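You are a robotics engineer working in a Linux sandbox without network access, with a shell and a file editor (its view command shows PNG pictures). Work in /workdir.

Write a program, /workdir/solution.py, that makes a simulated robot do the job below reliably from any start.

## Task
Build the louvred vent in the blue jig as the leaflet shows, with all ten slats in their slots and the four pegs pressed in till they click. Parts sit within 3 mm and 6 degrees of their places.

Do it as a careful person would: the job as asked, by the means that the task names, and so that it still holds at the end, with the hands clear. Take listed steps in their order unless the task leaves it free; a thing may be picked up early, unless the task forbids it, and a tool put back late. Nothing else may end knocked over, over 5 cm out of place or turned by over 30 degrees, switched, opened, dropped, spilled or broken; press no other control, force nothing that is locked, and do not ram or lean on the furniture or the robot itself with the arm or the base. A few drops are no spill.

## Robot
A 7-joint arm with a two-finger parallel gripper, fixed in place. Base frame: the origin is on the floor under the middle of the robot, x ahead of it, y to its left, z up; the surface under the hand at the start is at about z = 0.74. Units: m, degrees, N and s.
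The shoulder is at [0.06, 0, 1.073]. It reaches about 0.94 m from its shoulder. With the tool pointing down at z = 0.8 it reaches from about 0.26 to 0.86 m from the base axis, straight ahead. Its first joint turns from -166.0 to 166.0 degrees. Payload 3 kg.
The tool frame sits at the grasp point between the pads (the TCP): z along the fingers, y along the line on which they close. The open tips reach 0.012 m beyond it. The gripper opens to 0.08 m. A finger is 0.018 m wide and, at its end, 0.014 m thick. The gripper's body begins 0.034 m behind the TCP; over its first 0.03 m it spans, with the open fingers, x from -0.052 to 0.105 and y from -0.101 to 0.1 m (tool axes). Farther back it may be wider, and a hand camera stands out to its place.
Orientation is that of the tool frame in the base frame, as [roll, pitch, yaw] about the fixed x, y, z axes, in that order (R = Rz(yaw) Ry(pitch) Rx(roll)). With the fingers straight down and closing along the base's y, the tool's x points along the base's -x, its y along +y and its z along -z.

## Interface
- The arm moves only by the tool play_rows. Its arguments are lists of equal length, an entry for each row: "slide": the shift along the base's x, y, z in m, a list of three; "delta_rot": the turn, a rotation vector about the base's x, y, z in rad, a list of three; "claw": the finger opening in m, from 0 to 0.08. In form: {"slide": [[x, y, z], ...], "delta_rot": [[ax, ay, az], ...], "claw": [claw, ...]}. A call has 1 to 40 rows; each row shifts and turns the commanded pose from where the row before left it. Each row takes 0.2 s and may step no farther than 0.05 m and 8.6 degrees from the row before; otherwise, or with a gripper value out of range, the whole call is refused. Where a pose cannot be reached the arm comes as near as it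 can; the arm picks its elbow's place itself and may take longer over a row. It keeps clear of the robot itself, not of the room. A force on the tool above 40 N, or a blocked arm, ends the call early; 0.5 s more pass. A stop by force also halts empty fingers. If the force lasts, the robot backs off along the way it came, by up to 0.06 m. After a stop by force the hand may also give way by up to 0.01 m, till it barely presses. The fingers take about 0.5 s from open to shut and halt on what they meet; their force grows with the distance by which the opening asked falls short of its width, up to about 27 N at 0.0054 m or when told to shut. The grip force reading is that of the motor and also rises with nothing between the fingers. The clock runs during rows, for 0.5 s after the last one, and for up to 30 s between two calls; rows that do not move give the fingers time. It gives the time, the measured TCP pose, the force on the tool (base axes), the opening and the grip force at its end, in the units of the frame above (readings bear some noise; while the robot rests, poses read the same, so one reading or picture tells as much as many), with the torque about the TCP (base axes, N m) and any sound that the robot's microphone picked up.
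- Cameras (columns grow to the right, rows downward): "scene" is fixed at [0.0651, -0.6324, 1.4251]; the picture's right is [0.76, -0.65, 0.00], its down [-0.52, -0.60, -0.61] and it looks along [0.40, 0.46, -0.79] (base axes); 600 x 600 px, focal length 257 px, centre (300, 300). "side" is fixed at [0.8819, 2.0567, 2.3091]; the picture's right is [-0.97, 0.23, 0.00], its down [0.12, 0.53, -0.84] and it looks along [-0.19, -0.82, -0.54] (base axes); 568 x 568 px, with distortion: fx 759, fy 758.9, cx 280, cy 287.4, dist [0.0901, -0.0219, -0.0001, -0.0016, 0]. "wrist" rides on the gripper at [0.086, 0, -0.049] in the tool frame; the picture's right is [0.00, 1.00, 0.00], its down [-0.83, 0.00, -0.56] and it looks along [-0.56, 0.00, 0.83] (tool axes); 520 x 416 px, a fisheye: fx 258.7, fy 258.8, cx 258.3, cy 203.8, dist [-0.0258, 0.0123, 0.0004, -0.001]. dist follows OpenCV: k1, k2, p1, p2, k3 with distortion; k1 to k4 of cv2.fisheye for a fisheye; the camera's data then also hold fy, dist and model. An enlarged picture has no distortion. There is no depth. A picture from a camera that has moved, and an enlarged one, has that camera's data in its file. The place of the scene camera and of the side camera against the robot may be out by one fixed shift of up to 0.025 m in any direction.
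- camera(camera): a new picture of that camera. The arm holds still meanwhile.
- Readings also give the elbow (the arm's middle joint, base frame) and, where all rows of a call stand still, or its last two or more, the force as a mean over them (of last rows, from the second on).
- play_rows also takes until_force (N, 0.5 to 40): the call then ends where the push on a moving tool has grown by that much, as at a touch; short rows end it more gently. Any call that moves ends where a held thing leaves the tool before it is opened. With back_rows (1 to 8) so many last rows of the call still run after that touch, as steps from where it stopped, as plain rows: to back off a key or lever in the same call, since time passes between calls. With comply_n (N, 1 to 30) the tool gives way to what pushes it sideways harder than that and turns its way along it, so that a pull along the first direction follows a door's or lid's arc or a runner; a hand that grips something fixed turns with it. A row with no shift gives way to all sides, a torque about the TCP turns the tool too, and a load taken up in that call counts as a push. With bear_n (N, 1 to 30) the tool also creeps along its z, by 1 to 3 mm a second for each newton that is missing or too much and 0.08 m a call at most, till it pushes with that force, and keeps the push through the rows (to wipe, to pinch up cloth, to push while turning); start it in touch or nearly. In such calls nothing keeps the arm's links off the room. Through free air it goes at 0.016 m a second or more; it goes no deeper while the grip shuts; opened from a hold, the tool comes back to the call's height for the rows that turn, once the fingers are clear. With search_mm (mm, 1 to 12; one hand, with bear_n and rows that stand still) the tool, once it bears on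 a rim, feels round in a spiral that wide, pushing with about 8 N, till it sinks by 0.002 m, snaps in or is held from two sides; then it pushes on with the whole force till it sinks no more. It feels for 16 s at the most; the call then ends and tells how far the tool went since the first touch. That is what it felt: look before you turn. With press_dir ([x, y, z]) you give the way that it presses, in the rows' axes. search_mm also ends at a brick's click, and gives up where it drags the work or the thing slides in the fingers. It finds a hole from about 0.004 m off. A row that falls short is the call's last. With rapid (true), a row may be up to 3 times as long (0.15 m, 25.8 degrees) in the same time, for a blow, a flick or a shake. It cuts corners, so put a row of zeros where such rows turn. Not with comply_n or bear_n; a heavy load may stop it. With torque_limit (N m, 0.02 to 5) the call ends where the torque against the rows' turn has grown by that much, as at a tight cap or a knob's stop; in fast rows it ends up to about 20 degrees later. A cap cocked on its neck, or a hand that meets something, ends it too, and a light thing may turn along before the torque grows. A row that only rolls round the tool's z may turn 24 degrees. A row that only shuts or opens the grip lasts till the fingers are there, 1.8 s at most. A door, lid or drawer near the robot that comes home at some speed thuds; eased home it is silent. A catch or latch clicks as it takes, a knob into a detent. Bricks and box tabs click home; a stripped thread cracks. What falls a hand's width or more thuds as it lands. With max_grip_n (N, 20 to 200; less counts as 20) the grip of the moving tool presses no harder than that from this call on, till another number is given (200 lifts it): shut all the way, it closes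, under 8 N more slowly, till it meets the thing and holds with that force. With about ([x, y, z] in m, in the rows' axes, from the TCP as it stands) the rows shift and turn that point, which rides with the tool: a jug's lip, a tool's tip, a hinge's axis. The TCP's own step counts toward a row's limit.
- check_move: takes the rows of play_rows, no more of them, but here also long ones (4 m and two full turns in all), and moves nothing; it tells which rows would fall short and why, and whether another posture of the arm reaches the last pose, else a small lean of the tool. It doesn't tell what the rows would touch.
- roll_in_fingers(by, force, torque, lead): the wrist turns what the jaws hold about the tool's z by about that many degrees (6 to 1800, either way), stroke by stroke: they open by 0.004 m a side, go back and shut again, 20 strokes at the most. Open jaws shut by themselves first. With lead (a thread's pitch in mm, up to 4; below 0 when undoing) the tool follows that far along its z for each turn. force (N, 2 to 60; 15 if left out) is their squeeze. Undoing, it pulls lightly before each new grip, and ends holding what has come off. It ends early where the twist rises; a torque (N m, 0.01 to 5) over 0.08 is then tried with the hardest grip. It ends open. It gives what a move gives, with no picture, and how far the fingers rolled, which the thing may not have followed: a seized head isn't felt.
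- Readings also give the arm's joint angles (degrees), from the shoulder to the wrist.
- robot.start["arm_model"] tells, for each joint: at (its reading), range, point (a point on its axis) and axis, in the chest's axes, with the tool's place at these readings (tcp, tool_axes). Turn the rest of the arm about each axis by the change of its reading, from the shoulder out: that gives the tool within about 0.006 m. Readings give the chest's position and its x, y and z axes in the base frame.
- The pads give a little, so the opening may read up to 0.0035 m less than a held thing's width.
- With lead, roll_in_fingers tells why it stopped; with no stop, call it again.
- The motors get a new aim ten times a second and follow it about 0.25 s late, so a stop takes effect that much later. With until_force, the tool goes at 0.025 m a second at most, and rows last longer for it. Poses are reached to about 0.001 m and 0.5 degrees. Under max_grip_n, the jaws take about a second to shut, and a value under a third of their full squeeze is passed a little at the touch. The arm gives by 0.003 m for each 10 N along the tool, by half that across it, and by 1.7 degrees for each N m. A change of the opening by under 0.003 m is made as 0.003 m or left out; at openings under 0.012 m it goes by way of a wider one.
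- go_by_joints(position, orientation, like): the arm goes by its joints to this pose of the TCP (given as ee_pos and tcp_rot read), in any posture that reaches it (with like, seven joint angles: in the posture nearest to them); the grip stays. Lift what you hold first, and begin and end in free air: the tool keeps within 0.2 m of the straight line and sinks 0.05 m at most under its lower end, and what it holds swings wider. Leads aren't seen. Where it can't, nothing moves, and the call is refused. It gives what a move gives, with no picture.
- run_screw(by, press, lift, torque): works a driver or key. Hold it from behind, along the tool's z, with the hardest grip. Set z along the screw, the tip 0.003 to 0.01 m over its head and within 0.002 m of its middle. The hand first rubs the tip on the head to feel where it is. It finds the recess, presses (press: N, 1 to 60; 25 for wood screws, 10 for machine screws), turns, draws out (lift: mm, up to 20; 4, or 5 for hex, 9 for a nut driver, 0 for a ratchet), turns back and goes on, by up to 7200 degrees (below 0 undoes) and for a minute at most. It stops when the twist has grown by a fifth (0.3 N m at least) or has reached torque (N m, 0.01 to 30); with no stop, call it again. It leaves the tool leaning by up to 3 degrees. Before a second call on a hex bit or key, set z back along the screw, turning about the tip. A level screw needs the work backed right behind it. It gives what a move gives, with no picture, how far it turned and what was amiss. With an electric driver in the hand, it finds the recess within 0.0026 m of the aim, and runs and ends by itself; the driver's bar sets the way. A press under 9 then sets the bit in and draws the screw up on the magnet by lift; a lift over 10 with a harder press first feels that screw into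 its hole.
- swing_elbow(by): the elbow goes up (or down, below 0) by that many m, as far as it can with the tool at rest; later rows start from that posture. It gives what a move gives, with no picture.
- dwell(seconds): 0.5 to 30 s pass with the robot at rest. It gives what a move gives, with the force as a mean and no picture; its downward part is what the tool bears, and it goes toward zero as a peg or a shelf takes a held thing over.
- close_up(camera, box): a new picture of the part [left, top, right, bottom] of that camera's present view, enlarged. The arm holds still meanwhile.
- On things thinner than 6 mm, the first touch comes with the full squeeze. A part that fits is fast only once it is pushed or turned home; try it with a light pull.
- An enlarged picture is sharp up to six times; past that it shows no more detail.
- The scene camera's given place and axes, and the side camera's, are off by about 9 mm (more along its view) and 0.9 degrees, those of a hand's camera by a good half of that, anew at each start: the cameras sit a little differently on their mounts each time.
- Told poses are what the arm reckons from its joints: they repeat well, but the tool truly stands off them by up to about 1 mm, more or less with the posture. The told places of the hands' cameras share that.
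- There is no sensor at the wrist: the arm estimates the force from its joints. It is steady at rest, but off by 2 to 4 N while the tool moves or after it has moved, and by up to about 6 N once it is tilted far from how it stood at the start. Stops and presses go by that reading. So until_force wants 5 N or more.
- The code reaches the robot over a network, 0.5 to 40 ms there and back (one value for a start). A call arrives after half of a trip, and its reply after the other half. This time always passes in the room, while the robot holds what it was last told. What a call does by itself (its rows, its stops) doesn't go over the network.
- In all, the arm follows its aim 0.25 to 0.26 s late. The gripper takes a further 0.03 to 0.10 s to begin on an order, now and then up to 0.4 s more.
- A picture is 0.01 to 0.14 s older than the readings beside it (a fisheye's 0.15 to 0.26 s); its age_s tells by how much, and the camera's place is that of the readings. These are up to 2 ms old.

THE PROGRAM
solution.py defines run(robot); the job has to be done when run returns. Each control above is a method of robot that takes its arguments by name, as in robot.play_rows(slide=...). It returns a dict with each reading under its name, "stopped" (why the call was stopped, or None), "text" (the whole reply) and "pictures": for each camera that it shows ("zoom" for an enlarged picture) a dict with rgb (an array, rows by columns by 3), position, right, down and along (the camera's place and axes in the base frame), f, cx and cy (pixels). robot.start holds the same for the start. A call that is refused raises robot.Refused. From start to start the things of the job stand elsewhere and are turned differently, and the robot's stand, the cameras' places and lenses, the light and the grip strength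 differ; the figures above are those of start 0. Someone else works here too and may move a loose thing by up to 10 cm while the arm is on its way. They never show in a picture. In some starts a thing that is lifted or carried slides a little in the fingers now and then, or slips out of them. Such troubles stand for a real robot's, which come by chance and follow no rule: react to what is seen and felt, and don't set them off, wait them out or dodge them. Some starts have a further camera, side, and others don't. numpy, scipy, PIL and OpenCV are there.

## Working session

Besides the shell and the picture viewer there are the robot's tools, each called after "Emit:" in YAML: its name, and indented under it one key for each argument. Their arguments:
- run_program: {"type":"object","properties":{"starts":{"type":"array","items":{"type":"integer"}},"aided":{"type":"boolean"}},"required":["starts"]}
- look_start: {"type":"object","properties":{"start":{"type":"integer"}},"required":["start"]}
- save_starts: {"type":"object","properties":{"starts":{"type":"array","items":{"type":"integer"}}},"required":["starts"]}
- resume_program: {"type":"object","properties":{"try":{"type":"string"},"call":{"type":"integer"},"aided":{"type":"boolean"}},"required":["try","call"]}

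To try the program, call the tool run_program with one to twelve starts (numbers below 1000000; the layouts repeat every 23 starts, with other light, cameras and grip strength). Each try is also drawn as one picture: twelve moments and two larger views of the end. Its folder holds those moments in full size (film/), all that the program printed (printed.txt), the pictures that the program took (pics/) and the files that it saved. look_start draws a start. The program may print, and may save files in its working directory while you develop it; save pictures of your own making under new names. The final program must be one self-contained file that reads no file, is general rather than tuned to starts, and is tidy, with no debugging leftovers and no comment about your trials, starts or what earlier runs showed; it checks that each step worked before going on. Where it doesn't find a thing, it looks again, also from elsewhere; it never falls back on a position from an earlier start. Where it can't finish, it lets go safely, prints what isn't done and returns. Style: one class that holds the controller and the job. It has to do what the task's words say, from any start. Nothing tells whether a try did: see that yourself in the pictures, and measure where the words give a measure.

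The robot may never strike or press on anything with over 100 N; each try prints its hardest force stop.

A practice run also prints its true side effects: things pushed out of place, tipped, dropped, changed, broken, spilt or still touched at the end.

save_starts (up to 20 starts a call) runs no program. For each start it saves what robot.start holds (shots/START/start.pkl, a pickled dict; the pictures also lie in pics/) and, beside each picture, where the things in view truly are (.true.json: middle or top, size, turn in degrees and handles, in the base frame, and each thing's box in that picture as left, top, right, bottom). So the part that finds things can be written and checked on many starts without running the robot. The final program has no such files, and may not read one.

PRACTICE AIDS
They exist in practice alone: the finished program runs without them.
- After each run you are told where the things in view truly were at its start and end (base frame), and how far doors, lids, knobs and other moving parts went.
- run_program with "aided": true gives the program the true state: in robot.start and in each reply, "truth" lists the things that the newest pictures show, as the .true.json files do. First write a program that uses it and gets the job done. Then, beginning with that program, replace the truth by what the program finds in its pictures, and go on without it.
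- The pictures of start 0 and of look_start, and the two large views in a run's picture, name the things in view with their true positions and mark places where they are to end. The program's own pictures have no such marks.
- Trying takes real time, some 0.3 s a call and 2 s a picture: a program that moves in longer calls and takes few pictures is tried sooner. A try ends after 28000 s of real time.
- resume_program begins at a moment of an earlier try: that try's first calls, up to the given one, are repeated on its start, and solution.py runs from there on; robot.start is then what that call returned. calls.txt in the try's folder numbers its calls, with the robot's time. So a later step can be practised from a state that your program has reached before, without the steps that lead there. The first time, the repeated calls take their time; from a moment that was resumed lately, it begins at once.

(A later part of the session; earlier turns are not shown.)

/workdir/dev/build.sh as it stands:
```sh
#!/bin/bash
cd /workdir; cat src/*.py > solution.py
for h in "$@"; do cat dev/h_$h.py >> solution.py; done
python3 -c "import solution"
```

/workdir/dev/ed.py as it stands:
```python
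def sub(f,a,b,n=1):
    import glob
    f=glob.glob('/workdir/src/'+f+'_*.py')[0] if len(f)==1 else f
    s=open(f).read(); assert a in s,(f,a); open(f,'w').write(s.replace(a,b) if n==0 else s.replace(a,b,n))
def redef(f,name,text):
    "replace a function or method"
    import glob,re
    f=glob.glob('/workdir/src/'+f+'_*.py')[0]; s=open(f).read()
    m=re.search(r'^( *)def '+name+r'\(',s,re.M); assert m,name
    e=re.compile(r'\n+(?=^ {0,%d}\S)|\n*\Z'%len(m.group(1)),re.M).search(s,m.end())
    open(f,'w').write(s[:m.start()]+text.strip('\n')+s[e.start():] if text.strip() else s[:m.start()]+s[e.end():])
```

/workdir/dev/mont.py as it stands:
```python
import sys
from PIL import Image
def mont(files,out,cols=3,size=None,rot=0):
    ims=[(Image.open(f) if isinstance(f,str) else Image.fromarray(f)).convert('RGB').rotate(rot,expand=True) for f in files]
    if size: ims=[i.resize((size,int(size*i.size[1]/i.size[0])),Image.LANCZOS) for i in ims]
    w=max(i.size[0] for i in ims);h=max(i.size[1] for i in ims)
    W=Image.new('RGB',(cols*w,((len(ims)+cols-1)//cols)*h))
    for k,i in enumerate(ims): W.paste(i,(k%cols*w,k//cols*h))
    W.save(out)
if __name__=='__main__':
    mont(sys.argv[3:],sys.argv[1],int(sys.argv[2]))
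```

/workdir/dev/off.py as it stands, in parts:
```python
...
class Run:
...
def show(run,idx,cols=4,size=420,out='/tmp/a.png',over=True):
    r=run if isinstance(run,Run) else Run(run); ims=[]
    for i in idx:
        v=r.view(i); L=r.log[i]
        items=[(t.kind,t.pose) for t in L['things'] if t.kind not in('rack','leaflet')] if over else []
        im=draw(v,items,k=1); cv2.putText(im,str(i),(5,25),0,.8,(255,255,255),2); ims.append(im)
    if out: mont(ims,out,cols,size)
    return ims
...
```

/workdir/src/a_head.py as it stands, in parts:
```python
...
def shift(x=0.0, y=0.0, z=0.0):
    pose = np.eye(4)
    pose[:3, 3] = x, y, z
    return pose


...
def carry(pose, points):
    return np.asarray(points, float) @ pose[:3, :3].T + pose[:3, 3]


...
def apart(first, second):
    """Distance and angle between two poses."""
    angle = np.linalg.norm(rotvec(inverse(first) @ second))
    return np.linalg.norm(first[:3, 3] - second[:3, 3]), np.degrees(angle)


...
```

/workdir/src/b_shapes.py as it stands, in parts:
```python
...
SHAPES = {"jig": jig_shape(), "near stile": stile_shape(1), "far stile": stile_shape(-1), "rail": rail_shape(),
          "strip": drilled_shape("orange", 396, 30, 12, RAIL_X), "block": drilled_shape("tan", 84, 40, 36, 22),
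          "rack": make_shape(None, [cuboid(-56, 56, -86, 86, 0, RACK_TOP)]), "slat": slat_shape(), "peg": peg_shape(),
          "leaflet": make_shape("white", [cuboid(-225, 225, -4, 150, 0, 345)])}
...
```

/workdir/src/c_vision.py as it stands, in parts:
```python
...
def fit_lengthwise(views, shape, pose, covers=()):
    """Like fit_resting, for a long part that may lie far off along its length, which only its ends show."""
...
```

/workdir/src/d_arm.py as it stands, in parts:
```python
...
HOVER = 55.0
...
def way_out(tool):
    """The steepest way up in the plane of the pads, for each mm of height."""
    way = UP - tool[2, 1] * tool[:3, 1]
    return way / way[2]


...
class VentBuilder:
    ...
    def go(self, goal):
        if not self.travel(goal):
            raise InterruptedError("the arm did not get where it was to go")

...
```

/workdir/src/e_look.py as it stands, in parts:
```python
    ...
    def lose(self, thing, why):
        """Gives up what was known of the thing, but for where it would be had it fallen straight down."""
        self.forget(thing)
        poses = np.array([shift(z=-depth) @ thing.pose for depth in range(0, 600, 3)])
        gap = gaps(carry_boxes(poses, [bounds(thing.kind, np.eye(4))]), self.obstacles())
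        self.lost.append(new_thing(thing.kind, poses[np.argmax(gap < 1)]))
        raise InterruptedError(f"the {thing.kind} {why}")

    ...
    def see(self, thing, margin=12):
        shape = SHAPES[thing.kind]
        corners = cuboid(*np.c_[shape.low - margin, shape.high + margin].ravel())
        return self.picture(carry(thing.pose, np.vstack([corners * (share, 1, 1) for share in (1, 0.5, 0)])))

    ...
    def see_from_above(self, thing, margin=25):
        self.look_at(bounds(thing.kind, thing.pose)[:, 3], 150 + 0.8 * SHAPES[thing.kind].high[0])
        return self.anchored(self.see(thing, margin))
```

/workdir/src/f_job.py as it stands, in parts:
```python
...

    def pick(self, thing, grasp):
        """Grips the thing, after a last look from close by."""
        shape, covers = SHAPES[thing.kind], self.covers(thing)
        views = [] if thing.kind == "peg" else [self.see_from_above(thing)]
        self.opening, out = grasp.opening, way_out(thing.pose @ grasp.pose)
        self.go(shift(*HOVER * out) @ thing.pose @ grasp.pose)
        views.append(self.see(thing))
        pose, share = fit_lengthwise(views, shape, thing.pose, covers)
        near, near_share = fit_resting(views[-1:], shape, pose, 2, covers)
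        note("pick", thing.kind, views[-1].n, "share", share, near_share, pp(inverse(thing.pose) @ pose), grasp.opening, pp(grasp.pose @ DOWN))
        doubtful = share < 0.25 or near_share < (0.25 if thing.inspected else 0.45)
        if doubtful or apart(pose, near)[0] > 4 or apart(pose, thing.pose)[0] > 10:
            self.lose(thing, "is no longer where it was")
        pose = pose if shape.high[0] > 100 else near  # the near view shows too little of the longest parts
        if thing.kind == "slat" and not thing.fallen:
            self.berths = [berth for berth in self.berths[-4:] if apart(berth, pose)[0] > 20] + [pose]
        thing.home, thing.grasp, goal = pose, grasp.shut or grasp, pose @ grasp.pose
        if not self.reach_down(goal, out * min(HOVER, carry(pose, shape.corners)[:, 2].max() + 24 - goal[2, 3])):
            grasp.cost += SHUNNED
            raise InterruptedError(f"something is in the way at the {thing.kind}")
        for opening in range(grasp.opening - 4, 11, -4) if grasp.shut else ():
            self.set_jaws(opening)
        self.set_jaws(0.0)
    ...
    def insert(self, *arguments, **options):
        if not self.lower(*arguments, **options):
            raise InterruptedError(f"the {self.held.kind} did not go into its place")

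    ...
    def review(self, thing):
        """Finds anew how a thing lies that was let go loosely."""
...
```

```bash
cd /workdir; cat > /tmp/s.py <<'E'
exec(open('/workdir/dev/off.py').read())
r=Run('054_start84')
show(r,[32,43,50,64],cols=4,size=400)
E
python3 /tmp/s.py; grep -n "def peg_grasps" -A32 src/b_shapes.py; grep -n "def make_grasp" -A16 src/b_shapes.py; grep -n "def rate" -A28 src/d_arm.py
```

```text
253:def peg_grasps(makeshift):
254-    if not makeshift:  # half of the quarter turn that sets it upright is made before the fingers shut
255-        return [make_grasp(shift(-4.5, 0, 7) @ DOWN @ turn("y", -lean) @ PAD, 16, 16 + spare,
256-                           abs(lean - 50) / 2 - spare / 4) for lean, spare in product((44, 50, 56), (14, 7))]
257-    pitches = (0, -15, 15, 30, 45, 58)
258-    by_head = product((7, 12), (6.5, 4, 2.5), (14, 8, 5), FLIPS, pitches)
259-    by_shaft = product((-12, -20, -28), (4, 2.5), (12, 6), FLIPS, pitches, (0, 25, -25, 50, -50))
260-    by_ends = product([-14], (5.5, 4.5), (12, 6), (90, -90), pitches, [0], (0, 5, -5), (6, -2))
261-    ways = [peg_grasp(*way) for way in (*by_head, *by_shaft, *by_ends)]
262-    points = [np.abs(carry(inverse(way.pose), (0, 0, SHAPES["peg"].low[2]))) for way in ways]
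263-    return [way for way, (x, _, z) in zip(ways, points) if way.width < 60 or (x < 8 and z < FINGER_TIP + 0.5)]
264-
265-
266-def bar_grasps(kind, quarter, *choices):
267-    """The grasps made of the choices, less those in which the hand meets the part."""
268-    ways = [bar_grasp(kind, quarter, *way) for way in product(*choices)]
269-    hands = carry_boxes([way.pose for way in ways], [hand_boxes(way.opening) for way in ways])
270-    return [way for way, gap in zip(ways, gaps(hands, [bounds(kind, np.eye(4))]).min(1)) if gap > 1.5]
271-
272-
273-def end_grasps(quarter):
274-    """Grasps at the ends of a flat or upright slat, with which it can be stood on end or laid down."""
275-    _, half, top = carry(resting("slat", quarter), SHAPES["slat"].corners).max(0)
276-    tips, ways = 1.3 if quarter else top - 18, []
277-    for roll, flip, lean, spare in product(FLIPS, FLIPS, (0, 15, 30, 45), (14, 7)):
278-        pose = inverse(resting("slat", quarter)) @ turn("z", flip) @ shift(55, 0, tips) @ leaning(lean)
279-        ways.append(make_grasp(turn("x", roll) @ pose, 2 * half, 2 * half + spare, -lean / 10 - spare / 4))
280-    return ways
281-
282-
283-def tipped(kind, quarter, angle, lift=0):
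284-    """The move, in its own frame, by which a long part is tipped over an edge towards standing upright."""
285-    rest, side = resting(kind, quarter), -1 if quarter == 3 else 1
211:def make_grasp(pose, width, opening, cost, lifts=True):
212-    """`pose` is the tool's in the part's frame; `shut` is the grasp that it becomes if the part swings."""
213-    return Item(pose=pose, width=width, opening=round(opening), cost=cost, lifts=lifts, shut=None,
214-                boxes=np.array(hand_boxes(round(opening), round(width)) + hand_boxes(0)[:1]))
215-
216-
217-def leaning(pitch):
218-    """A leaning tool, with the middle of its pads over the origin and their lowest corner level with it."""
219-    lean = np.radians(abs(pitch))
220-    return shift(z=8.6 * np.cos(lean) + 9 * np.sin(lean)) @ DOWN @ turn("y", pitch) @ PAD
221-
222-
223-def bar_grasp(kind, quarter, x, overlap, spare, flip, pitch, roll=0):
224-    """Across a long part, `x` from its middle, with the tips `overlap` past its top edge."""
225-    _, half, top = carry(resting(kind, quarter), SHAPES[kind].corners).max(0)
226-    if kind == "strip":  # the corners of leaning tips keep off the bench
227-        overlap = min(overlap, 9 - abs(pitch) / 18)
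138:    def rate(self, pairs, obstacles, least_room=0.0, least_gap=0.3):
139-        """What it costs to come down to each (part's pose, grasp); infinite where it can't be done."""
140-        costs = np.full(len(pairs), np.inf)
141-        if not pairs:
142-            return costs
143-        tools = np.array([pose @ grasp.pose for pose, grasp in pairs])
144-        hands = np.array([grasp.boxes for _, grasp in pairs])
145-        fits = gaps(carry_boxes(tools, hands), obstacles, 1.0).min(1) > 0
146-        if fits.any():
147-            tools = np.vstack([tools[fits], shift(z=HOVER) @ tools[fits]])
148-            joints, room, gap = self.assess(tools, np.vstack([hands[fits]] * 2), obstacles)
149-            room, gap, wrist = np.reshape((room, gap, (70 - np.abs(joints[:, 4])).clip(max=0)), (3, 2, -1)).min(1)
150-            worth = room.clip(max=20) / 4 - 50 / (room.clip(0) + 1) + wrist / 3 + 7 * gap.clip(0, 4) ** 0.5 + gap / 10
151-            costs[fits] = np.where((room >= least_room) & (gap >= least_gap), -worth, np.inf)
152-        return costs
153-
154-    # ------------------------------------------------------------ moving
155-
156-    def take_reading(self, reading):
157-        self.reading = reading
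158-        self.snapped |= any(sound in reading["text"].partition("heard:")[2] for sound in ("snap", "click"))
159-        if self.held and self.width < max(2.0, self.held.width - 10):
160-            self.aim, lost, self.held = self.tool, self.held, None
161-            lost.pose = self.tool @ lost.grip
162-            self.lose(lost, "slipped out of the fingers")
163-
164-    def follow(self, path, pace=35.0, spin=7.0, rest=0, **options):
165-        """Moves through the poses at `pace` mm and `spin` degrees a row; False if it ends early."""
166-        rows, last = [], self.aim
```

View /tmp/a.png

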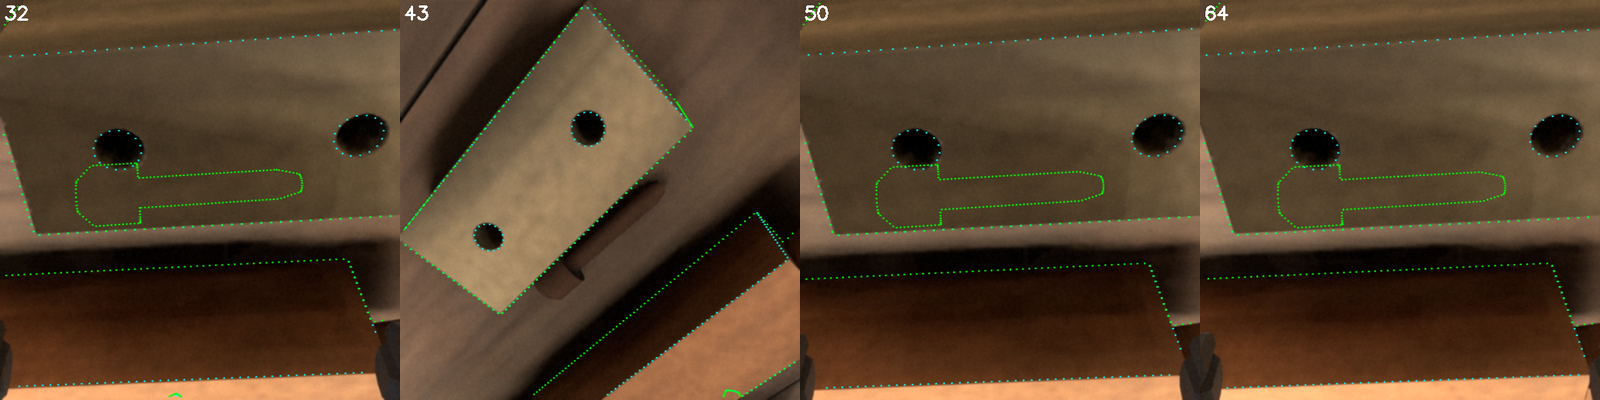

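```bash
cd /workdir; cat src/c_vision.py
```

```text
# ---------------------------------------------------------------- pictures

JIG_HUE = np.array([-0.41, -0.28])  # taken from the bench's


def pixels(view, points):
    local = carry(inverse(view.pose), points)
    return view.focal * local[..., :2] / np.maximum(local[..., 2:], 1.0) + view.centre


def sample(image, places):
    places = places.astype(np.float32)
    return cv2.remap(image, places[..., 0], places[..., 1], cv2.INTER_LINEAR, borderMode=cv2.BORDER_REPLICATE)


def hues(rgb):
    """Colour without brightness: log(R / G) and log(G / B)."""
    return -np.diff(np.log(rgb + 3.0), axis=-1)


def guess_bench_hue(hue):
    """The bench's hue under this light: the one that is as common as the jig's beside it."""
    edges = np.arange(-0.6, 0.8, 0.01)
    counts = cv2.GaussianBlur(np.histogram2d(*hue.reshape(-1, 2).T, edges)[0], (0, 0), 2)
    counts *= 1 + np.roll(counts, (-100 * JIG_HUE).round().astype(int), (0, 1))
    return edges[list(np.unravel_index(counts.argmax(), counts.shape))] + 0.005


def colour_masks(hue):
    """How well each pixel's hue, taken from the bench's, suits each kind of thing."""
    def ramp(values, none, full):
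        return ((values - none) / (full - none)).clip(0, 1).astype(np.float32)

    red, warm = hue[..., 0], hue[..., 1]
    green = warm - red
    return {"blue": ramp(red, -0.25, -0.35),
            "white": ramp(red, -0.11, -0.16) * ramp(red, -0.32, -0.27),
            "orange": ramp(red, 0.03, 0.09) * ramp(green, 0.26, 0.16),
            "brown": ramp(red, 0.04, 0.1) * ramp(green, 0.04, -0.02),
            "straw": ramp(green, 0.1, 0.2) * ramp(warm, -0.1, 0.05),
            "tan": ramp(green, 0.06, 0.13) * ramp(warm, -0.08, 0.0)}


def hidden(points, eye, shape):
    """Which points the shape hides from the eye (all in the shape's frame)."""
    def behind(planes, which):
        near = planes[:, :3] @ points[which].T + planes[:, 3:] + 0.05
        drop = near - (planes[:, :3] @ eye[:, None] + planes[:, 3:] + 0.05) + 1e-9
        crossing = near / drop
        return np.where(drop > 0, crossing, 0).max(0).clip(0) < np.where(drop > 0, 1, crossing).min(0).clip(max=1)

    doubtful, result = behind(shape.casing, ...), np.zeros(len(points), bool)
    for planes in shape.planes:
        if doubtful.any():
            result[doubtful] = behind(planes, doubtful)
            doubtful &= ~result
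    return result


def model_edges(view, shape, pose, outline, covers=()):
    """The visible points of the outline or the creases, their pixels and the normals there."""
    eye = carry(inverse(pose), view.pose[:3, 3])
    rows = shape.rims if outline else shape.creases
    if outline:
        facing = np.einsum("ijk,ik->ij", rows[:, 2:], eye - rows[:, 0]) > 0
        rows = rows[facing[:, 0] != facing[:, 1]]
    at = pixels(view, carry(pose, rows[:, 0]))
    rows = rows[((at > 4) & (at < np.array(view.image.shape[1::-1]) - 5)).all(1)]
    across = unit(np.cross(rows[:, 1], eye - rows[:, 0]))
    if outline:
        across *= np.sign(np.einsum("ij,ij->i", across, rows[:, 2] + rows[:, 3]))[:, None]
        behind = rows[:, 0] + 0.4 * across
        seen = ~hidden(behind + 500 * unit(behind - eye), eye, shape)
    else:
        seen = ~hidden(rows[:, 0], eye, shape)
    for cover, place in [*view.fingers, *covers]:
        into = inverse(place) @ pose
        seen[seen] = ~hidden(carry(into, rows[seen, 0]), carry(into, eye), cover)
    points, along, across = rows[seen, 0], rows[seen, 1], across[seen]
    at, ahead, beside = (pixels(view, carry(pose, points + 0.1 * step)) for step in (0, along, across))
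    normals = unit(ahead - at)[:, ::-1] * (1, -1)
    return points, at, normals * np.sign(np.einsum("ij,ij->i", normals, beside - at))[:, None]


def match_edges(view, shape, pose, outline, reach, covers=()):
    """Looks for the picture's edges within `reach` mm of the model's."""
    points, at, normals = model_edges(view, shape, pose, outline, covers)
    if not len(points):
        return None
    scale = view.focal / carry(inverse(view.pose) @ pose, points)[:, 2].clip(20)
    span = np.clip(reach * scale, 2.0, 70.0)
    steps = np.arange(-np.ceil(span.max()) - 4, np.ceil(span.max()) + 5)
    line = at[:, None] + normals[:, None] * steps[:, None]
    sideways = [offset * (normals[:, None, ::-1] * (1, -1)) for offset in (-1.5, 0, 1.5)]
    profile = sum(sample(view.image, line + offset) for offset in sideways) / 3
    slope = np.linalg.norm(profile[:, 2:] - profile[:, :-2], axis=2) / 2
    before, here, after, steps = slope[:, 1:-3], slope[:, 2:-2], slope[:, 3:-1], steps[3:-3]
    worth = here / (here + 6) * (here >= before) * (here > after) * (here > 1.5) * (np.abs(steps) <= span[:, None])
    if outline:
        likeness = sum(sample(view.masks[shape.colour], line + offset) for offset in sideways) / 3
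        inside, outside = likeness[:, :-6], likeness[:, 6:]
        worth = np.maximum(np.sqrt(worth) * (inside - outside), 0.6 * worth * inside)
    best = np.arange(len(at)), (worth * np.exp(-0.5 * (steps / span[:, None]) ** 2)).argmax(1)
    bend = np.minimum(before[best] - 2 * here[best] + after[best], -1e-6)
    offset = steps[best[1]] + (0.5 * (before[best] - after[best]) / bend).clip(-0.5, 0.5)
    return Item(view=view, points=points, normals=normals, found=at + normals * offset[:, None], span=span,
                weight=np.where(worth[best] > 0.15, worth[best], 0.0))


def misses(match, pose):
    """How many pixels the found edges lie off the model's."""
    return np.einsum("ij,ij->i", pixels(match.view, carry(pose, match.points)) - match.found, match.normals)


def borne_out(match, pose):
    return (np.abs(misses(match, pose)) < 0.5 * match.span) & (match.weight > 0)


def evidence(views, shape, pose, covers=()):
    """Counts the edge points that the pictures bear out against those that they don't."""
    matches = [match_edges(view, shape, pose, outline, 1.0, covers) for view in views for outline in (True, False)]
    return sum((borne_out(match, pose) - 0.55).sum() for match in matches if match)


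def ends_seen(views, shape, pose, covers=()):
    """Which of the edge points at a long part's two ends the pictures bear out."""
    matches = [match_edges(view, shape, pose, outline, 1.0, covers) for view in views for outline in (True, False)]
    ends = [borne_out(match, pose)[np.abs(match.points[:, 0]) > shape.high[0] - 1.1] for match in matches if match]
    return np.concatenate([*ends, [0]])


def fit_pose(views, shape, pose, slack, reaches, covers=(), pivot=None):
    """Moves the pose till the model's edges lie on the pictures'.

    `slack` tells how far the pose is expected to be off along and about the axes of `pivot`, else its own.
    Returns the pose and the share of the model's edges that the pictures bear out.
    """
    stiffness = 1 / np.maximum(np.r_[slack[:3], np.radians(slack[3:])], 1e-7) ** 2
    nudges = np.diag([1e-2] * 3 + [1e-4] * 3)
    pivot = pose if pivot is None else pivot
    offset, change, matches = inverse(pivot) @ pose, np.zeros(6), []
    for reach in reaches:
        kinds = (True, False) if reach <= 2.5 and len(shape.creases) else (True,)
        matches = [match_edges(view, shape, pivot @ twist(change) @ offset, kind, reach, covers)
                   for view in views for kind in kinds]
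        matches = [match for match in matches if match]
        if not matches:
            return pose, 0.0
        weight, span = (np.concatenate([getattr(m, key) for m in matches]) for key in ("weight", "span"))
        for tolerance in (0.8, 0.4, 0.25, 0.25):
            errors = [np.concatenate([misses(m, pivot @ twist(change + nudge) @ offset) for m in matches])
                      for nudge in (0, *nudges)]
            slopes = (np.array(errors[1:]) - errors[0]) / nudges.diagonal()[:, None]
            trust = slopes * weight / (1 + (errors[0] / (tolerance * span)) ** 2) ** 2 / span
            change -= np.linalg.solve(trust @ slopes.T + np.diag(stiffness), trust @ errors[0] + stiffness * change)
    pose = pivot @ twist(change) @ offset
    agree = np.concatenate([borne_out(match, pose) for match in matches])
    return pose, agree.mean() * min(1.0, len(agree) / 30)


def fit_resting(views, shape, pose, reach, covers=()):
    """Like fit_pose, for a thing that can only have slid and turned on a level surface."""
    if shape is SHAPES["slat"] and pose[2, 2] > 0.99:  # it stands in a rack, which hides its lower edge
        covers = [*covers, (SHAPES["rack"], pose @ inverse(resting("slat")))]
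    reaches = [r for r in (16, 8, 4, 2, 1) if r <= reach]
    return fit_pose(views, shape, pose, (reach, reach, 0, 0, 0, reach), reaches, covers, shift(*pose[:3, 3]))


def fit_lengthwise(views, shape, pose, covers=()):
    """Like fit_resting, for a long part that may lie far off along its length, which only its ends show."""
    first = pose, share = fit_resting(views, shape, pose, 8, covers)
    if shape.high[0] < 70 or share < 0.3 or (ends := ends_seen(views, shape, pose, covers)).mean() > 0.7:
        return first
    others = [fit_resting(views, shape, pose @ shift(x), 8, covers) for x in range(-56, 57, 8) if x]
    best = max([first, *others], key=lambda fit: evidence(views, shape, fit[0], covers))
    seen = ends_seen(views, shape, best[0], covers)
    return best if seen.sum() / max(len(seen), 0.8 * len(ends)) > ends.mean() + 0.15 else first


def slot_score(views, shape, pose, covers=()):
    """How strongly the pictures show a stile's slots where the pose puts them."""
    matches = [match for view in views if (match := match_edges(view, shape, pose, False, 1.5, covers))]
    scores = [(match.weight * np.exp(-(2 * misses(match, pose) / match.span) ** 2))
              [(np.abs(match.points[:, 0]) < 150) & ((np.abs(match.points[:, 1]) < 14.9) | (match.points[:, 2] < 39))]
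              for match in matches]
    return np.concatenate([*scores, [0.0]]).mean()


def edge_strength(view):
    logs = np.log(view.image + 12)
    slope = np.sqrt(sum(np.square(np.gradient(logs, axis=axis)).sum(2) for axis in (0, 1)))
    slope /= slope + 0.05
    return slope - cv2.GaussianBlur(slope, (0, 0), 2.5)


def slide_between(before, after, shape, grip, moves):
    """Which of the moves a held thing has made between two like pictures of it; None if it has stayed."""
    points, at, normals = map(np.vstack, zip(*(model_edges(before, shape, before.tool @ grip, outline)
                                               for outline in (True, False))))
    across = normals * np.arange(-3, 4)[:, None, None]
    pattern, edges = sample(edge_strength(before), at + across).clip(0), edge_strength(after)

    def worth(move):
        seen = sample(edges, pixels(after, carry(after.tool @ move @ grip, points)) + across)
        return (seen * pattern).sum() / (np.square(pattern).sum() + 1e-6) - 0.01 * abs(move[0, 3])

    best = max(moves, key=worth)
    note("  in hand", after.n, pp(best)[[0, 2, 4]], worth(best), worth(np.eye(4)))
    return best if worth(best) > worth(np.eye(4)) + 0.15 else None


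def nearest_views(views, shape, pose, count=3):
    """The views that show most of the shape, and from nearest by."""
    def worth(view):
        at = pixels(view, carry(pose, shape.corners))
        inside = ((at > 0) & (at < view.image.shape[1::-1])).all(1).mean()
        return inside - np.linalg.norm(view.pose[:3, 3] - pose[:3, 3]) / 500

    return sorted(views, key=worth)[-count:]


def bodies(things):
    return [(SHAPES[thing.kind], thing.pose) for thing in things]


def silhouette(view, covers, grow=0):
    """The pixels that bodies, given as (shape, pose), cover."""
    mask = np.zeros(view.image.shape[:2], np.uint8)
    for shape, pose in covers:
        for corners in shape.solids:
            if carry(inverse(view.pose) @ pose, corners)[:, 2].max() > 10:
                at = pixels(view, carry(pose, corners)).clip(-2e4, 2e4).round().astype(np.int32)
                cv2.fillConvexPoly(mask, cv2.convexHull(at), 1)
    return cv2.dilate(mask, np.ones((2 * grow + 1, 2 * grow + 1))) > 0


def plan_view(view, image, frame, half, step):
    """The image as seen from straight above, on the frame's xy plane, and where it is valid."""
    x, y = np.meshgrid(np.arange(-half[0], half[0] + 1e-6, step), np.arange(-half[1], half[1] + 1e-6, step))
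    at = pixels(view, carry(frame, np.stack([x, y, 0 * x], -1)))
    valid = ((at >= 8) & (at <= np.array(image.shape[1::-1]) - 9)).all(-1)
    return sample(image, at.clip(-1e4, 1e4)), valid


def colour_plan(views, colour, frame, heights, half, step, covers=()):
    """Where the views agree that the colour is, at each of the heights over the frame."""
    total, count = 0, 0
    for view in views:
        free = ~silhouette(view, [*view.fingers, *covers], 2)
        layers = np.dstack([view.masks[colour] * free, free]).astype(np.float32)
        plans = [plan_view(view, layers, frame @ shift(z=z), half, step) for z in heights]
        total += np.array([plan[..., 0] * valid for plan, valid in plans])
        count += np.array([plan[..., 1] * valid for plan, valid in plans])
    return ((total / np.maximum(count, 1)).min(0) ** 2).astype(np.float32)


def likely_places(plan, shape, rest, half, step, count):
    """The poses on the plan at which the shape, lying as `rest` says, matches it best."""
    outlines = [carry(rest, corners) for corners in shape.solids]
    reach = np.linalg.norm(np.vstack(outlines)[:, :2], axis=1).max()
    size, rim = int(reach / step) + 6, np.ones((7, 7))
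    best, angles, stencils = np.zeros(plan.shape, np.float32), np.zeros(plan.shape), {}
    for angle in np.arange(0, 180 if reach > 40 else 360, 450 / max(reach, 45)):
        stencil = stencils[angle] = np.zeros((2 * size + 1, 2 * size + 1), np.float32)
        for corners in outlines:
            at = (carry(turn("z", angle), corners)[:, :2] / step + size).round().astype(np.int32)
            cv2.fillConvexPoly(stencil, cv2.convexHull(at), 1)
        border = cv2.dilate(stencil, rim) - stencil
        score = cv2.filter2D(plan, -1, stencil / stencil.sum() - 0.7 * border / border.sum())
        angles[score > best] = angle
        best = np.maximum(best, score)
    found = []
    y, x = np.indices(plan.shape) * step - np.array(half)[::-1, None, None]
    corners = np.vstack(outlines)[:, :2]
    while len(found) < count and best.max() > 0.2:
        peak = np.unravel_index(best.argmax(), best.shape)
        pose = shift(x[peak], y[peak]) @ turn("z", angles[peak])
        found.append((pose, best[peak]))
        local = carry(inverse(pose), np.dstack([x, y, 0 * x]))[..., :2]
        best[(np.abs(local) < 0.6 * np.ptp(corners, axis=0) + 12).all(-1)] = 0
    return found


def blobs(mask, half, step, least):
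    """The points (mm) of each patch in a plan view that covers at least `least` square mm."""
    count, labels, stats, _ = cv2.connectedComponentsWithStats(mask.astype(np.uint8), connectivity=4)
    return [(np.argwhere(labels == k)[:, ::-1] * step - half).astype(np.float32)
            for k in range(1, count) if stats[k, cv2.CC_STAT_AREA] * step ** 2 >= least]


def oblong(points):
    """Pose, length and width of the smallest rectangle round the points."""
    middle, (length, width), angle = cv2.minAreaRect(points)
    if length < width:
        length, width, angle = width, length, angle + 90
    return shift(*middle) @ turn("z", angle), length, width
```

```bash
cd /workdir; sed -n 246,330p src/f_job.py; sed -n 228,252p src/b_shapes.py
```

```text
        """Where a stroke of the shut fingers begins and ends that pushes a peg towards more room."""
        strokes, obstacles, shut = [], self.obstacles(peg), make_grasp(np.eye(4), 0, 0, 0)
        for (along, depth), angle, heading, pitch in product(((7, 3), (7, -3), (-28, 1)), range(0, 360, 15),
                                                             range(0, 360, 90), (0, 20, 40)):
            spot = posed(self.jig[:3, :3], carry(peg.pose, (0, 0, along))) @ turn("z", angle)
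            hand = shift(z=-depth) @ turn("z", heading) @ leaning(pitch)
            strokes.append([spot @ shift(-26) @ hand, spot @ shift(5) @ hand, spot @ shift(25)])
        starts, ends, aims = np.swapaxes(strokes, 0, 1)
        room = gaps(carry_boxes(aims, [box(np.eye(4), (-5, -5, -1), (5, 5, 5))]), obstacles[1:])[:, 0]
        costs = (self.rate([(start, shut) for start in starts], [*obstacles, bounds("peg", peg.pose)])
                 + self.rate([(end, shut) for end in ends], obstacles) - np.where(room > 0, room.clip(max=30), -np.inf))
        return (starts[costs.argmin()], ends[costs.argmin()]) if np.isfinite(costs).any() else None

    def shove(self, peg):
        """The last resort for a peg that no grasp fits."""
        if stroke := self.plan_shove(peg):
            note("shove", pp(inverse(self.jig) @ peg.pose), *[pp(inverse(self.jig) @ end @ DOWN) for end in stroke])
            self.push(*stroke)
            self.lose(peg, "had to be pushed out of a tight spot")

    def plan_roll(self, thing):
        """How the thing can be tipped onto its next face, and the move that it needs first, if any."""
        obstacles, quarter = self.obstacles(thing), quarter_of(thing.kind, thing.pose)
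        carriers = [way for way in self.usable(thing, grasps(thing.kind, True, quarter), obstacles) if way.lifts]
        carriers = carriers[:8] + carriers[8::len(carriers) // 16 + 1]
        places = np.array([thing.pose, *(self.free_places(thing, 5) if carriers else [])])
        landed = places @ tipped(thing.kind, quarter, 90)
        inward = (inverse(self.jig) @ landed @ [*bounds(thing.kind, np.eye(4))[:, 3], 1])[:, 1] > -165
        hand = bar_grasp(thing.kind, quarter_of(thing.kind, landed[0]), 0, 14, 18, 0, 0)
        roomy = gaps(carry_boxes(landed @ hand.pose, hand.boxes), obstacles).min(1) > 0
        clear = self.lie_clear(thing, landed, 5) & inward
        places = np.vstack([places[clear & roomy], places[clear & ~roomy]])
        for (ways, angle, lift), first in product(tippings(thing.kind, quarter), range(0, len(places), 40)):
            batch, tip = places[first:first + 40], tipped(thing.kind, quarter, angle, lift)
            costs = self.rate([(pose, way) for pose in (*batch, *batch @ tip) for way in ways], obstacles, 6.0, 1.0)
            costs = costs.reshape(2, len(batch), -1).sum(0) + [way.cost for way in ways]
            stays = (batch == thing.pose).all((1, 2))
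            for k in np.argsort(costs.min(1) - 30 * stays):
                if costs[k].min() < np.inf:
                    moves = [] if stays[k] else self.deliveries(carriers, [batch[k]], obstacles)
                    move = self.best_plan(thing, moves, obstacles)
                    if move or stays[k]:
                        return Item(grasp=ways[costs[k].argmin()], angle=angle, lift=lift, move=move)
        return None

    def roll_over(self, thing):
        """Tips a long part that lies on a wrong face onto its next one, if it can."""
        quarter, plan = quarter_of(thing.kind, thing.pose), self.plan_roll(thing)
        if not plan:
            return self.move_aside(thing, [], self.obstacles(thing))
        note("roll over", thing.kind, quarter, plan.angle, plan.lift, pp(plan.grasp.pose)[0], plan.move and pp(inverse(self.jig) @ plan.move.target @ inverse(resting(thing.kind, quarter))))
        if plan.move:
            self.relocate(thing, plan.move)
        self.pick(thing, plan.grasp)
        self.follow([thing.home @ tipped(thing.kind, quarter, share * plan.angle, share * plan.lift)
                     @ inverse(thing.grip) for share in np.linspace(0, 1, 18)], rest=1)
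        self.let_go(plan.grasp.opening, -self.aim[:3, 2])
        thing.pose = thing.home @ tipped(thing.kind, quarter, 90)
        self.review(thing)
        return True

    def review(self, thing):
        """Finds anew how a thing lies that was let go loosely."""
        self.forget(thing)
        seen = self.inspect(thing.kind, thing.pose)
        if not seen:
            self.lose(thing, "does not lie where it was put")
        thing.pose, thing.fallen = seen.pose, seen.fallen
        self.things.append(thing)

    def rerack(self, slat):
        """Brings a fallen slat a step nearer to its rack, if it can: a flat one is first stood on end in it."""
        others = [other.pose for other in self.loose("slat") if other is not slat]
        targets = [berth @ turn("z", flip) for berth in self.berths for flip in FLIPS
                   if all(apart(berth, pose)[0] > 20 for pose in others)]
        if abs(slat.pose[2, 0]) > 0.7:
            ways, targets = end_grasps(0), targets + [target @ turn("x", 180) for target in targets]
        elif quarter_of("slat", slat.pose):
            ways = end_grasps(1)
            targets = [target @ shift(z=SLAT_HALF[0] - SLAT_HALF[2]) @ turn("y", angle)
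                       for target in targets for angle in (90, -90)]
        else:
            ways = grasps("slat", True)
        obstacles = self.obstacles(slat)
        plans = self.deliveries(ways, targets, obstacles) if targets else []
    side, lean = np.sign(roll), np.radians(abs(roll))
    width = (2 * half + overlap * np.sin(lean)) / np.cos(lean)
    pose = inverse(resting(kind, quarter)) @ shift(x, 0, top) @ turn("z", flip) @ DOWN @ shift(0, -side * half) \
        @ turn("x", roll) @ shift(0, side * width / 2, overlap - FINGER_TIP) @ turn("y", pitch)
    cost = abs(x) / 3 + abs(pitch) / 4 + abs(roll) - 3 * min(overlap, 14) - overlap / 8 - spare / 4
    return make_grasp(pose, width, width + spare, cost, lifts=abs(x) < 70)


def peg_grasp(along, depth, spare, heading, pitch, skew=0, aside=0, tilt=6):
    """From above a lying peg, `along` its axis, with the tips `depth` below that.

    A grasp across the shaft may begin skewed: the shaft then swings into line with the pads.
    """
    width = 60 if heading % 180 else 16 if along > 0 else 8
    slant = np.radians(abs(skew))
    pose = shift(0, aside, along) @ turn("y", tilt - 90) @ shift(z=-depth) @ turn("z", heading + skew) @ leaning(pitch)
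    cost = (4 * abs(width - 16) ** 0.5 + abs(along - 7) / 3 + abs(aside) - depth
            + abs(pitch) / 4 + abs(skew) + 40 / spare)
    grasp = make_grasp(pose, width, width / np.cos(slant) + 18 * np.tan(slant) + spare, cost)
    if skew:
        grasp.shut = peg_grasp(along, depth, spare, heading, pitch)
        grasp.boxes[-1] = box(inverse(grasp.shut.pose), (-3, -12, -46), (-2, 12, 20))
    return grasp
```

```bash
cd /workdir; cat > /tmp/e.py <<'E'
import sys; sys.path.insert(0,'/workdir/dev')
from ed import *
sub('f','''    def pick(self, thing, grasp):
        """Grips the thing, after a last look from close by."""
        shape, covers = SHAPES[thing.kind], self.covers(thing)
        views = [] if thing.kind == "peg" else [self.see_from_above(thing)]
        self.opening, out = grasp.opening, way_out(thing.pose @ grasp.pose)
        self.go(shift(*HOVER * out) @ thing.pose @ grasp.pose)
        views.append(self.see(thing))
        pose, share = fit_lengthwise(views, shape, thing.pose, covers)
''','''    def last_look(self, thing, grasp, out):
        """Brings the open hand over a thing, and finds on the way just how that lies."""
        shape, covers, expected = SHAPES[thing.kind], self.covers(thing), thing.pose
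        views = [] if thing.kind == "peg" else [self.see_from_above(thing)]
        self.opening, hover = grasp.opening, shift(*HOVER * out) @ expected @ grasp.pose
        self.go(hover)
        views.append(self.see(thing))
        pose, share = fit_lengthwise(views, shape, expected, covers)
''')
sub('f','''        if doubtful or apart(pose, near)[0] > 4 or apart(pose, thing.pose)[0] > 10:
            self.lose(thing, "is no longer where it was")
        pose = pose if shape.high[0] > 100 else near  # the near view shows too little of the longest parts
''','''        if not doubtful and apart(pose, near)[0] <= 4 and apart(pose, expected)[0] <= 10:
            return pose if shape.high[0] > 100 else near  # the near view shows too little of the longest parts
        self.review(thing)  # a neighbour may only hide it from here
        if np.abs(carry(thing.pose - expected, shape.corners)).max() > 4:
            raise InterruptedError(f"the {thing.kind} has moved")
        self.go(hover)
        return thing.pose

    def pick(self, thing, grasp):
        shape, out = SHAPES[thing.kind], way_out(thing.pose @ grasp.pose)
        pose = self.last_look(thing, grasp, out)
''')
sub('f','''        """Finds anew how a thing lies that was let go loosely."""''','''        """Finds anew how a thing lies, whichever way up."""''')
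sub('f','"does not lie where it was put"','"is not where it was expected"')
E
python3 /tmp/e.py; grep -n "def go\b" -A25 src/d_arm.py; grep -n "def travel" -A50 src/d_arm.py; cat dev/h_t.py; bash dev/build.sh log t; rm -f notes.txt
```

```text
238:    def go(self, goal):
239-        if not self.travel(goal):
240-            raise InterruptedError("the arm did not get where it was to go")
241-
242-    def settle(self, goal):
243-        """Works off most of what the arm falls short of the pose."""
244-        for _ in range(3):
245-            miss = goal[:3, 3] - self.tool[:3, 3]
246-            if not 0.3 < np.abs(miss).max() < 4:
247-                break
248-            self.follow([shift(*0.6 * miss) @ self.aim], rest=1)
249-
250-    def glide(self, goal, **options):
251-        """A straight move that keeps the correction made so far."""
252-        return self.follow([posed(goal[:3, :3], self.aim[:3, 3] + goal[:3, 3] - self.tool[:3, 3])], **options)
253-
254-    def rise(self, height, pace=12.0):
255-        self.follow([shift(z=height) @ self.aim], pace=pace, rest=1)
256-
257-    def set_jaws(self, opening):
258-        self.opening = opening
259-        self.follow([], rest=4)
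260-
214:    def travel(self, goal):
215-        """Goes to the pose by the lowest way that is in reach and clear of everything."""
216-        self.take_posture()
217-        (_, joints), _, end_gaps = self.assess([self.aim, goal])
218-        best = -22, None
219-        for height, radius in ((0, 0), (130, 0), (130, 780), (190, 700), (260, 560), (400, 560), (190, 400)):
220-            ends = [raised(end, self.bench + min(height, 130)) for end in (self.aim, goal)]
221-            tops = [raised(end, self.bench + height, (330, radius)) if radius else end for end in ends]
222-            path = [*line(self.aim, ends[0]), *line(ends[0], tops[0]), *self.route(*tops, joints),
223-                    *line(tops[1], ends[1]), *line(ends[1], goal)]
224-            _, room, gap = self.assess(path)
225-            places = np.array(path)[:, :3, 3]
226-            wanted = np.min([end_gap - 2 + 0.2 * np.linalg.norm(places - end[:3, 3], axis=1)
227-                             for end, end_gap in zip((self.aim, goal), end_gaps)], 0).clip(max=25)
228-            worth = min(0, (gap - wanted).min()) - 10 * (room.min() < 0)
229-            if worth > best[0] and (gap >= wanted.clip(max=3)).all():
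230-                best = worth, path
231-            if worth == 0:
232-                break
233-        if best[0] < 0: note("   travel", best[0])
234-        arrived = best[1] is not None and self.follow(best[1], rest=5)
235-        if np.abs(joints - self.joints).max() > 25: note("   drift", self.joints.round(), joints.round())
236-        return arrived
237-
238-    def go(self, goal):
239-        if not self.travel(goal):
240-            raise InterruptedError("the arm did not get where it was to go")
241-
242-    def settle(self, goal):
243-        """Works off most of what the arm falls short of the pose."""
244-        for _ in range(3):
245-            miss = goal[:3, 3] - self.tool[:3, 3]
246-            if not 0.3 < np.abs(miss).max() < 4:
247-                break
248-            self.follow([shift(*0.6 * miss) @ self.aim], rest=1)
249-
250-    def glide(self, goal, **options):
251-        """A straight move that keeps the correction made so far."""
252-        return self.follow([posed(goal[:3, :3], self.aim[:3, 3] + goal[:3, 3] - self.tool[:3, 3])], **options)
253-
254-    def rise(self, height, pace=12.0):
255-        self.follow([shift(z=height) @ self.aim], pace=pace, rest=1)
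256-
257-    def set_jaws(self, opening):
258-        self.opening = opening
259-        self.follow([], rest=4)
260-

LIMIT=7
STEPS=99
def run(robot):
    b = begin(robot); resumed=CALLS[0]
    _ck=checkpoint; fails=[0]; first=b.done
    def ck(b,tag):
        _ck(b,tag); fails[0]=fails[0]+1 if tag=='setback' else 0
        if fails[0]>=LIMIT or (b.done-first>=STEPS and first<14): raise KeyboardInterrupt
    globals()['checkpoint']=ck
    try:
        if resumed and (b.lost or b.held): b.attempt(b.recover,1)
        elif resumed: b.attempt(b.set_right)
        b.build()
    except KeyboardInterrupt: print('dev stop')
    finally: dump(b)
```

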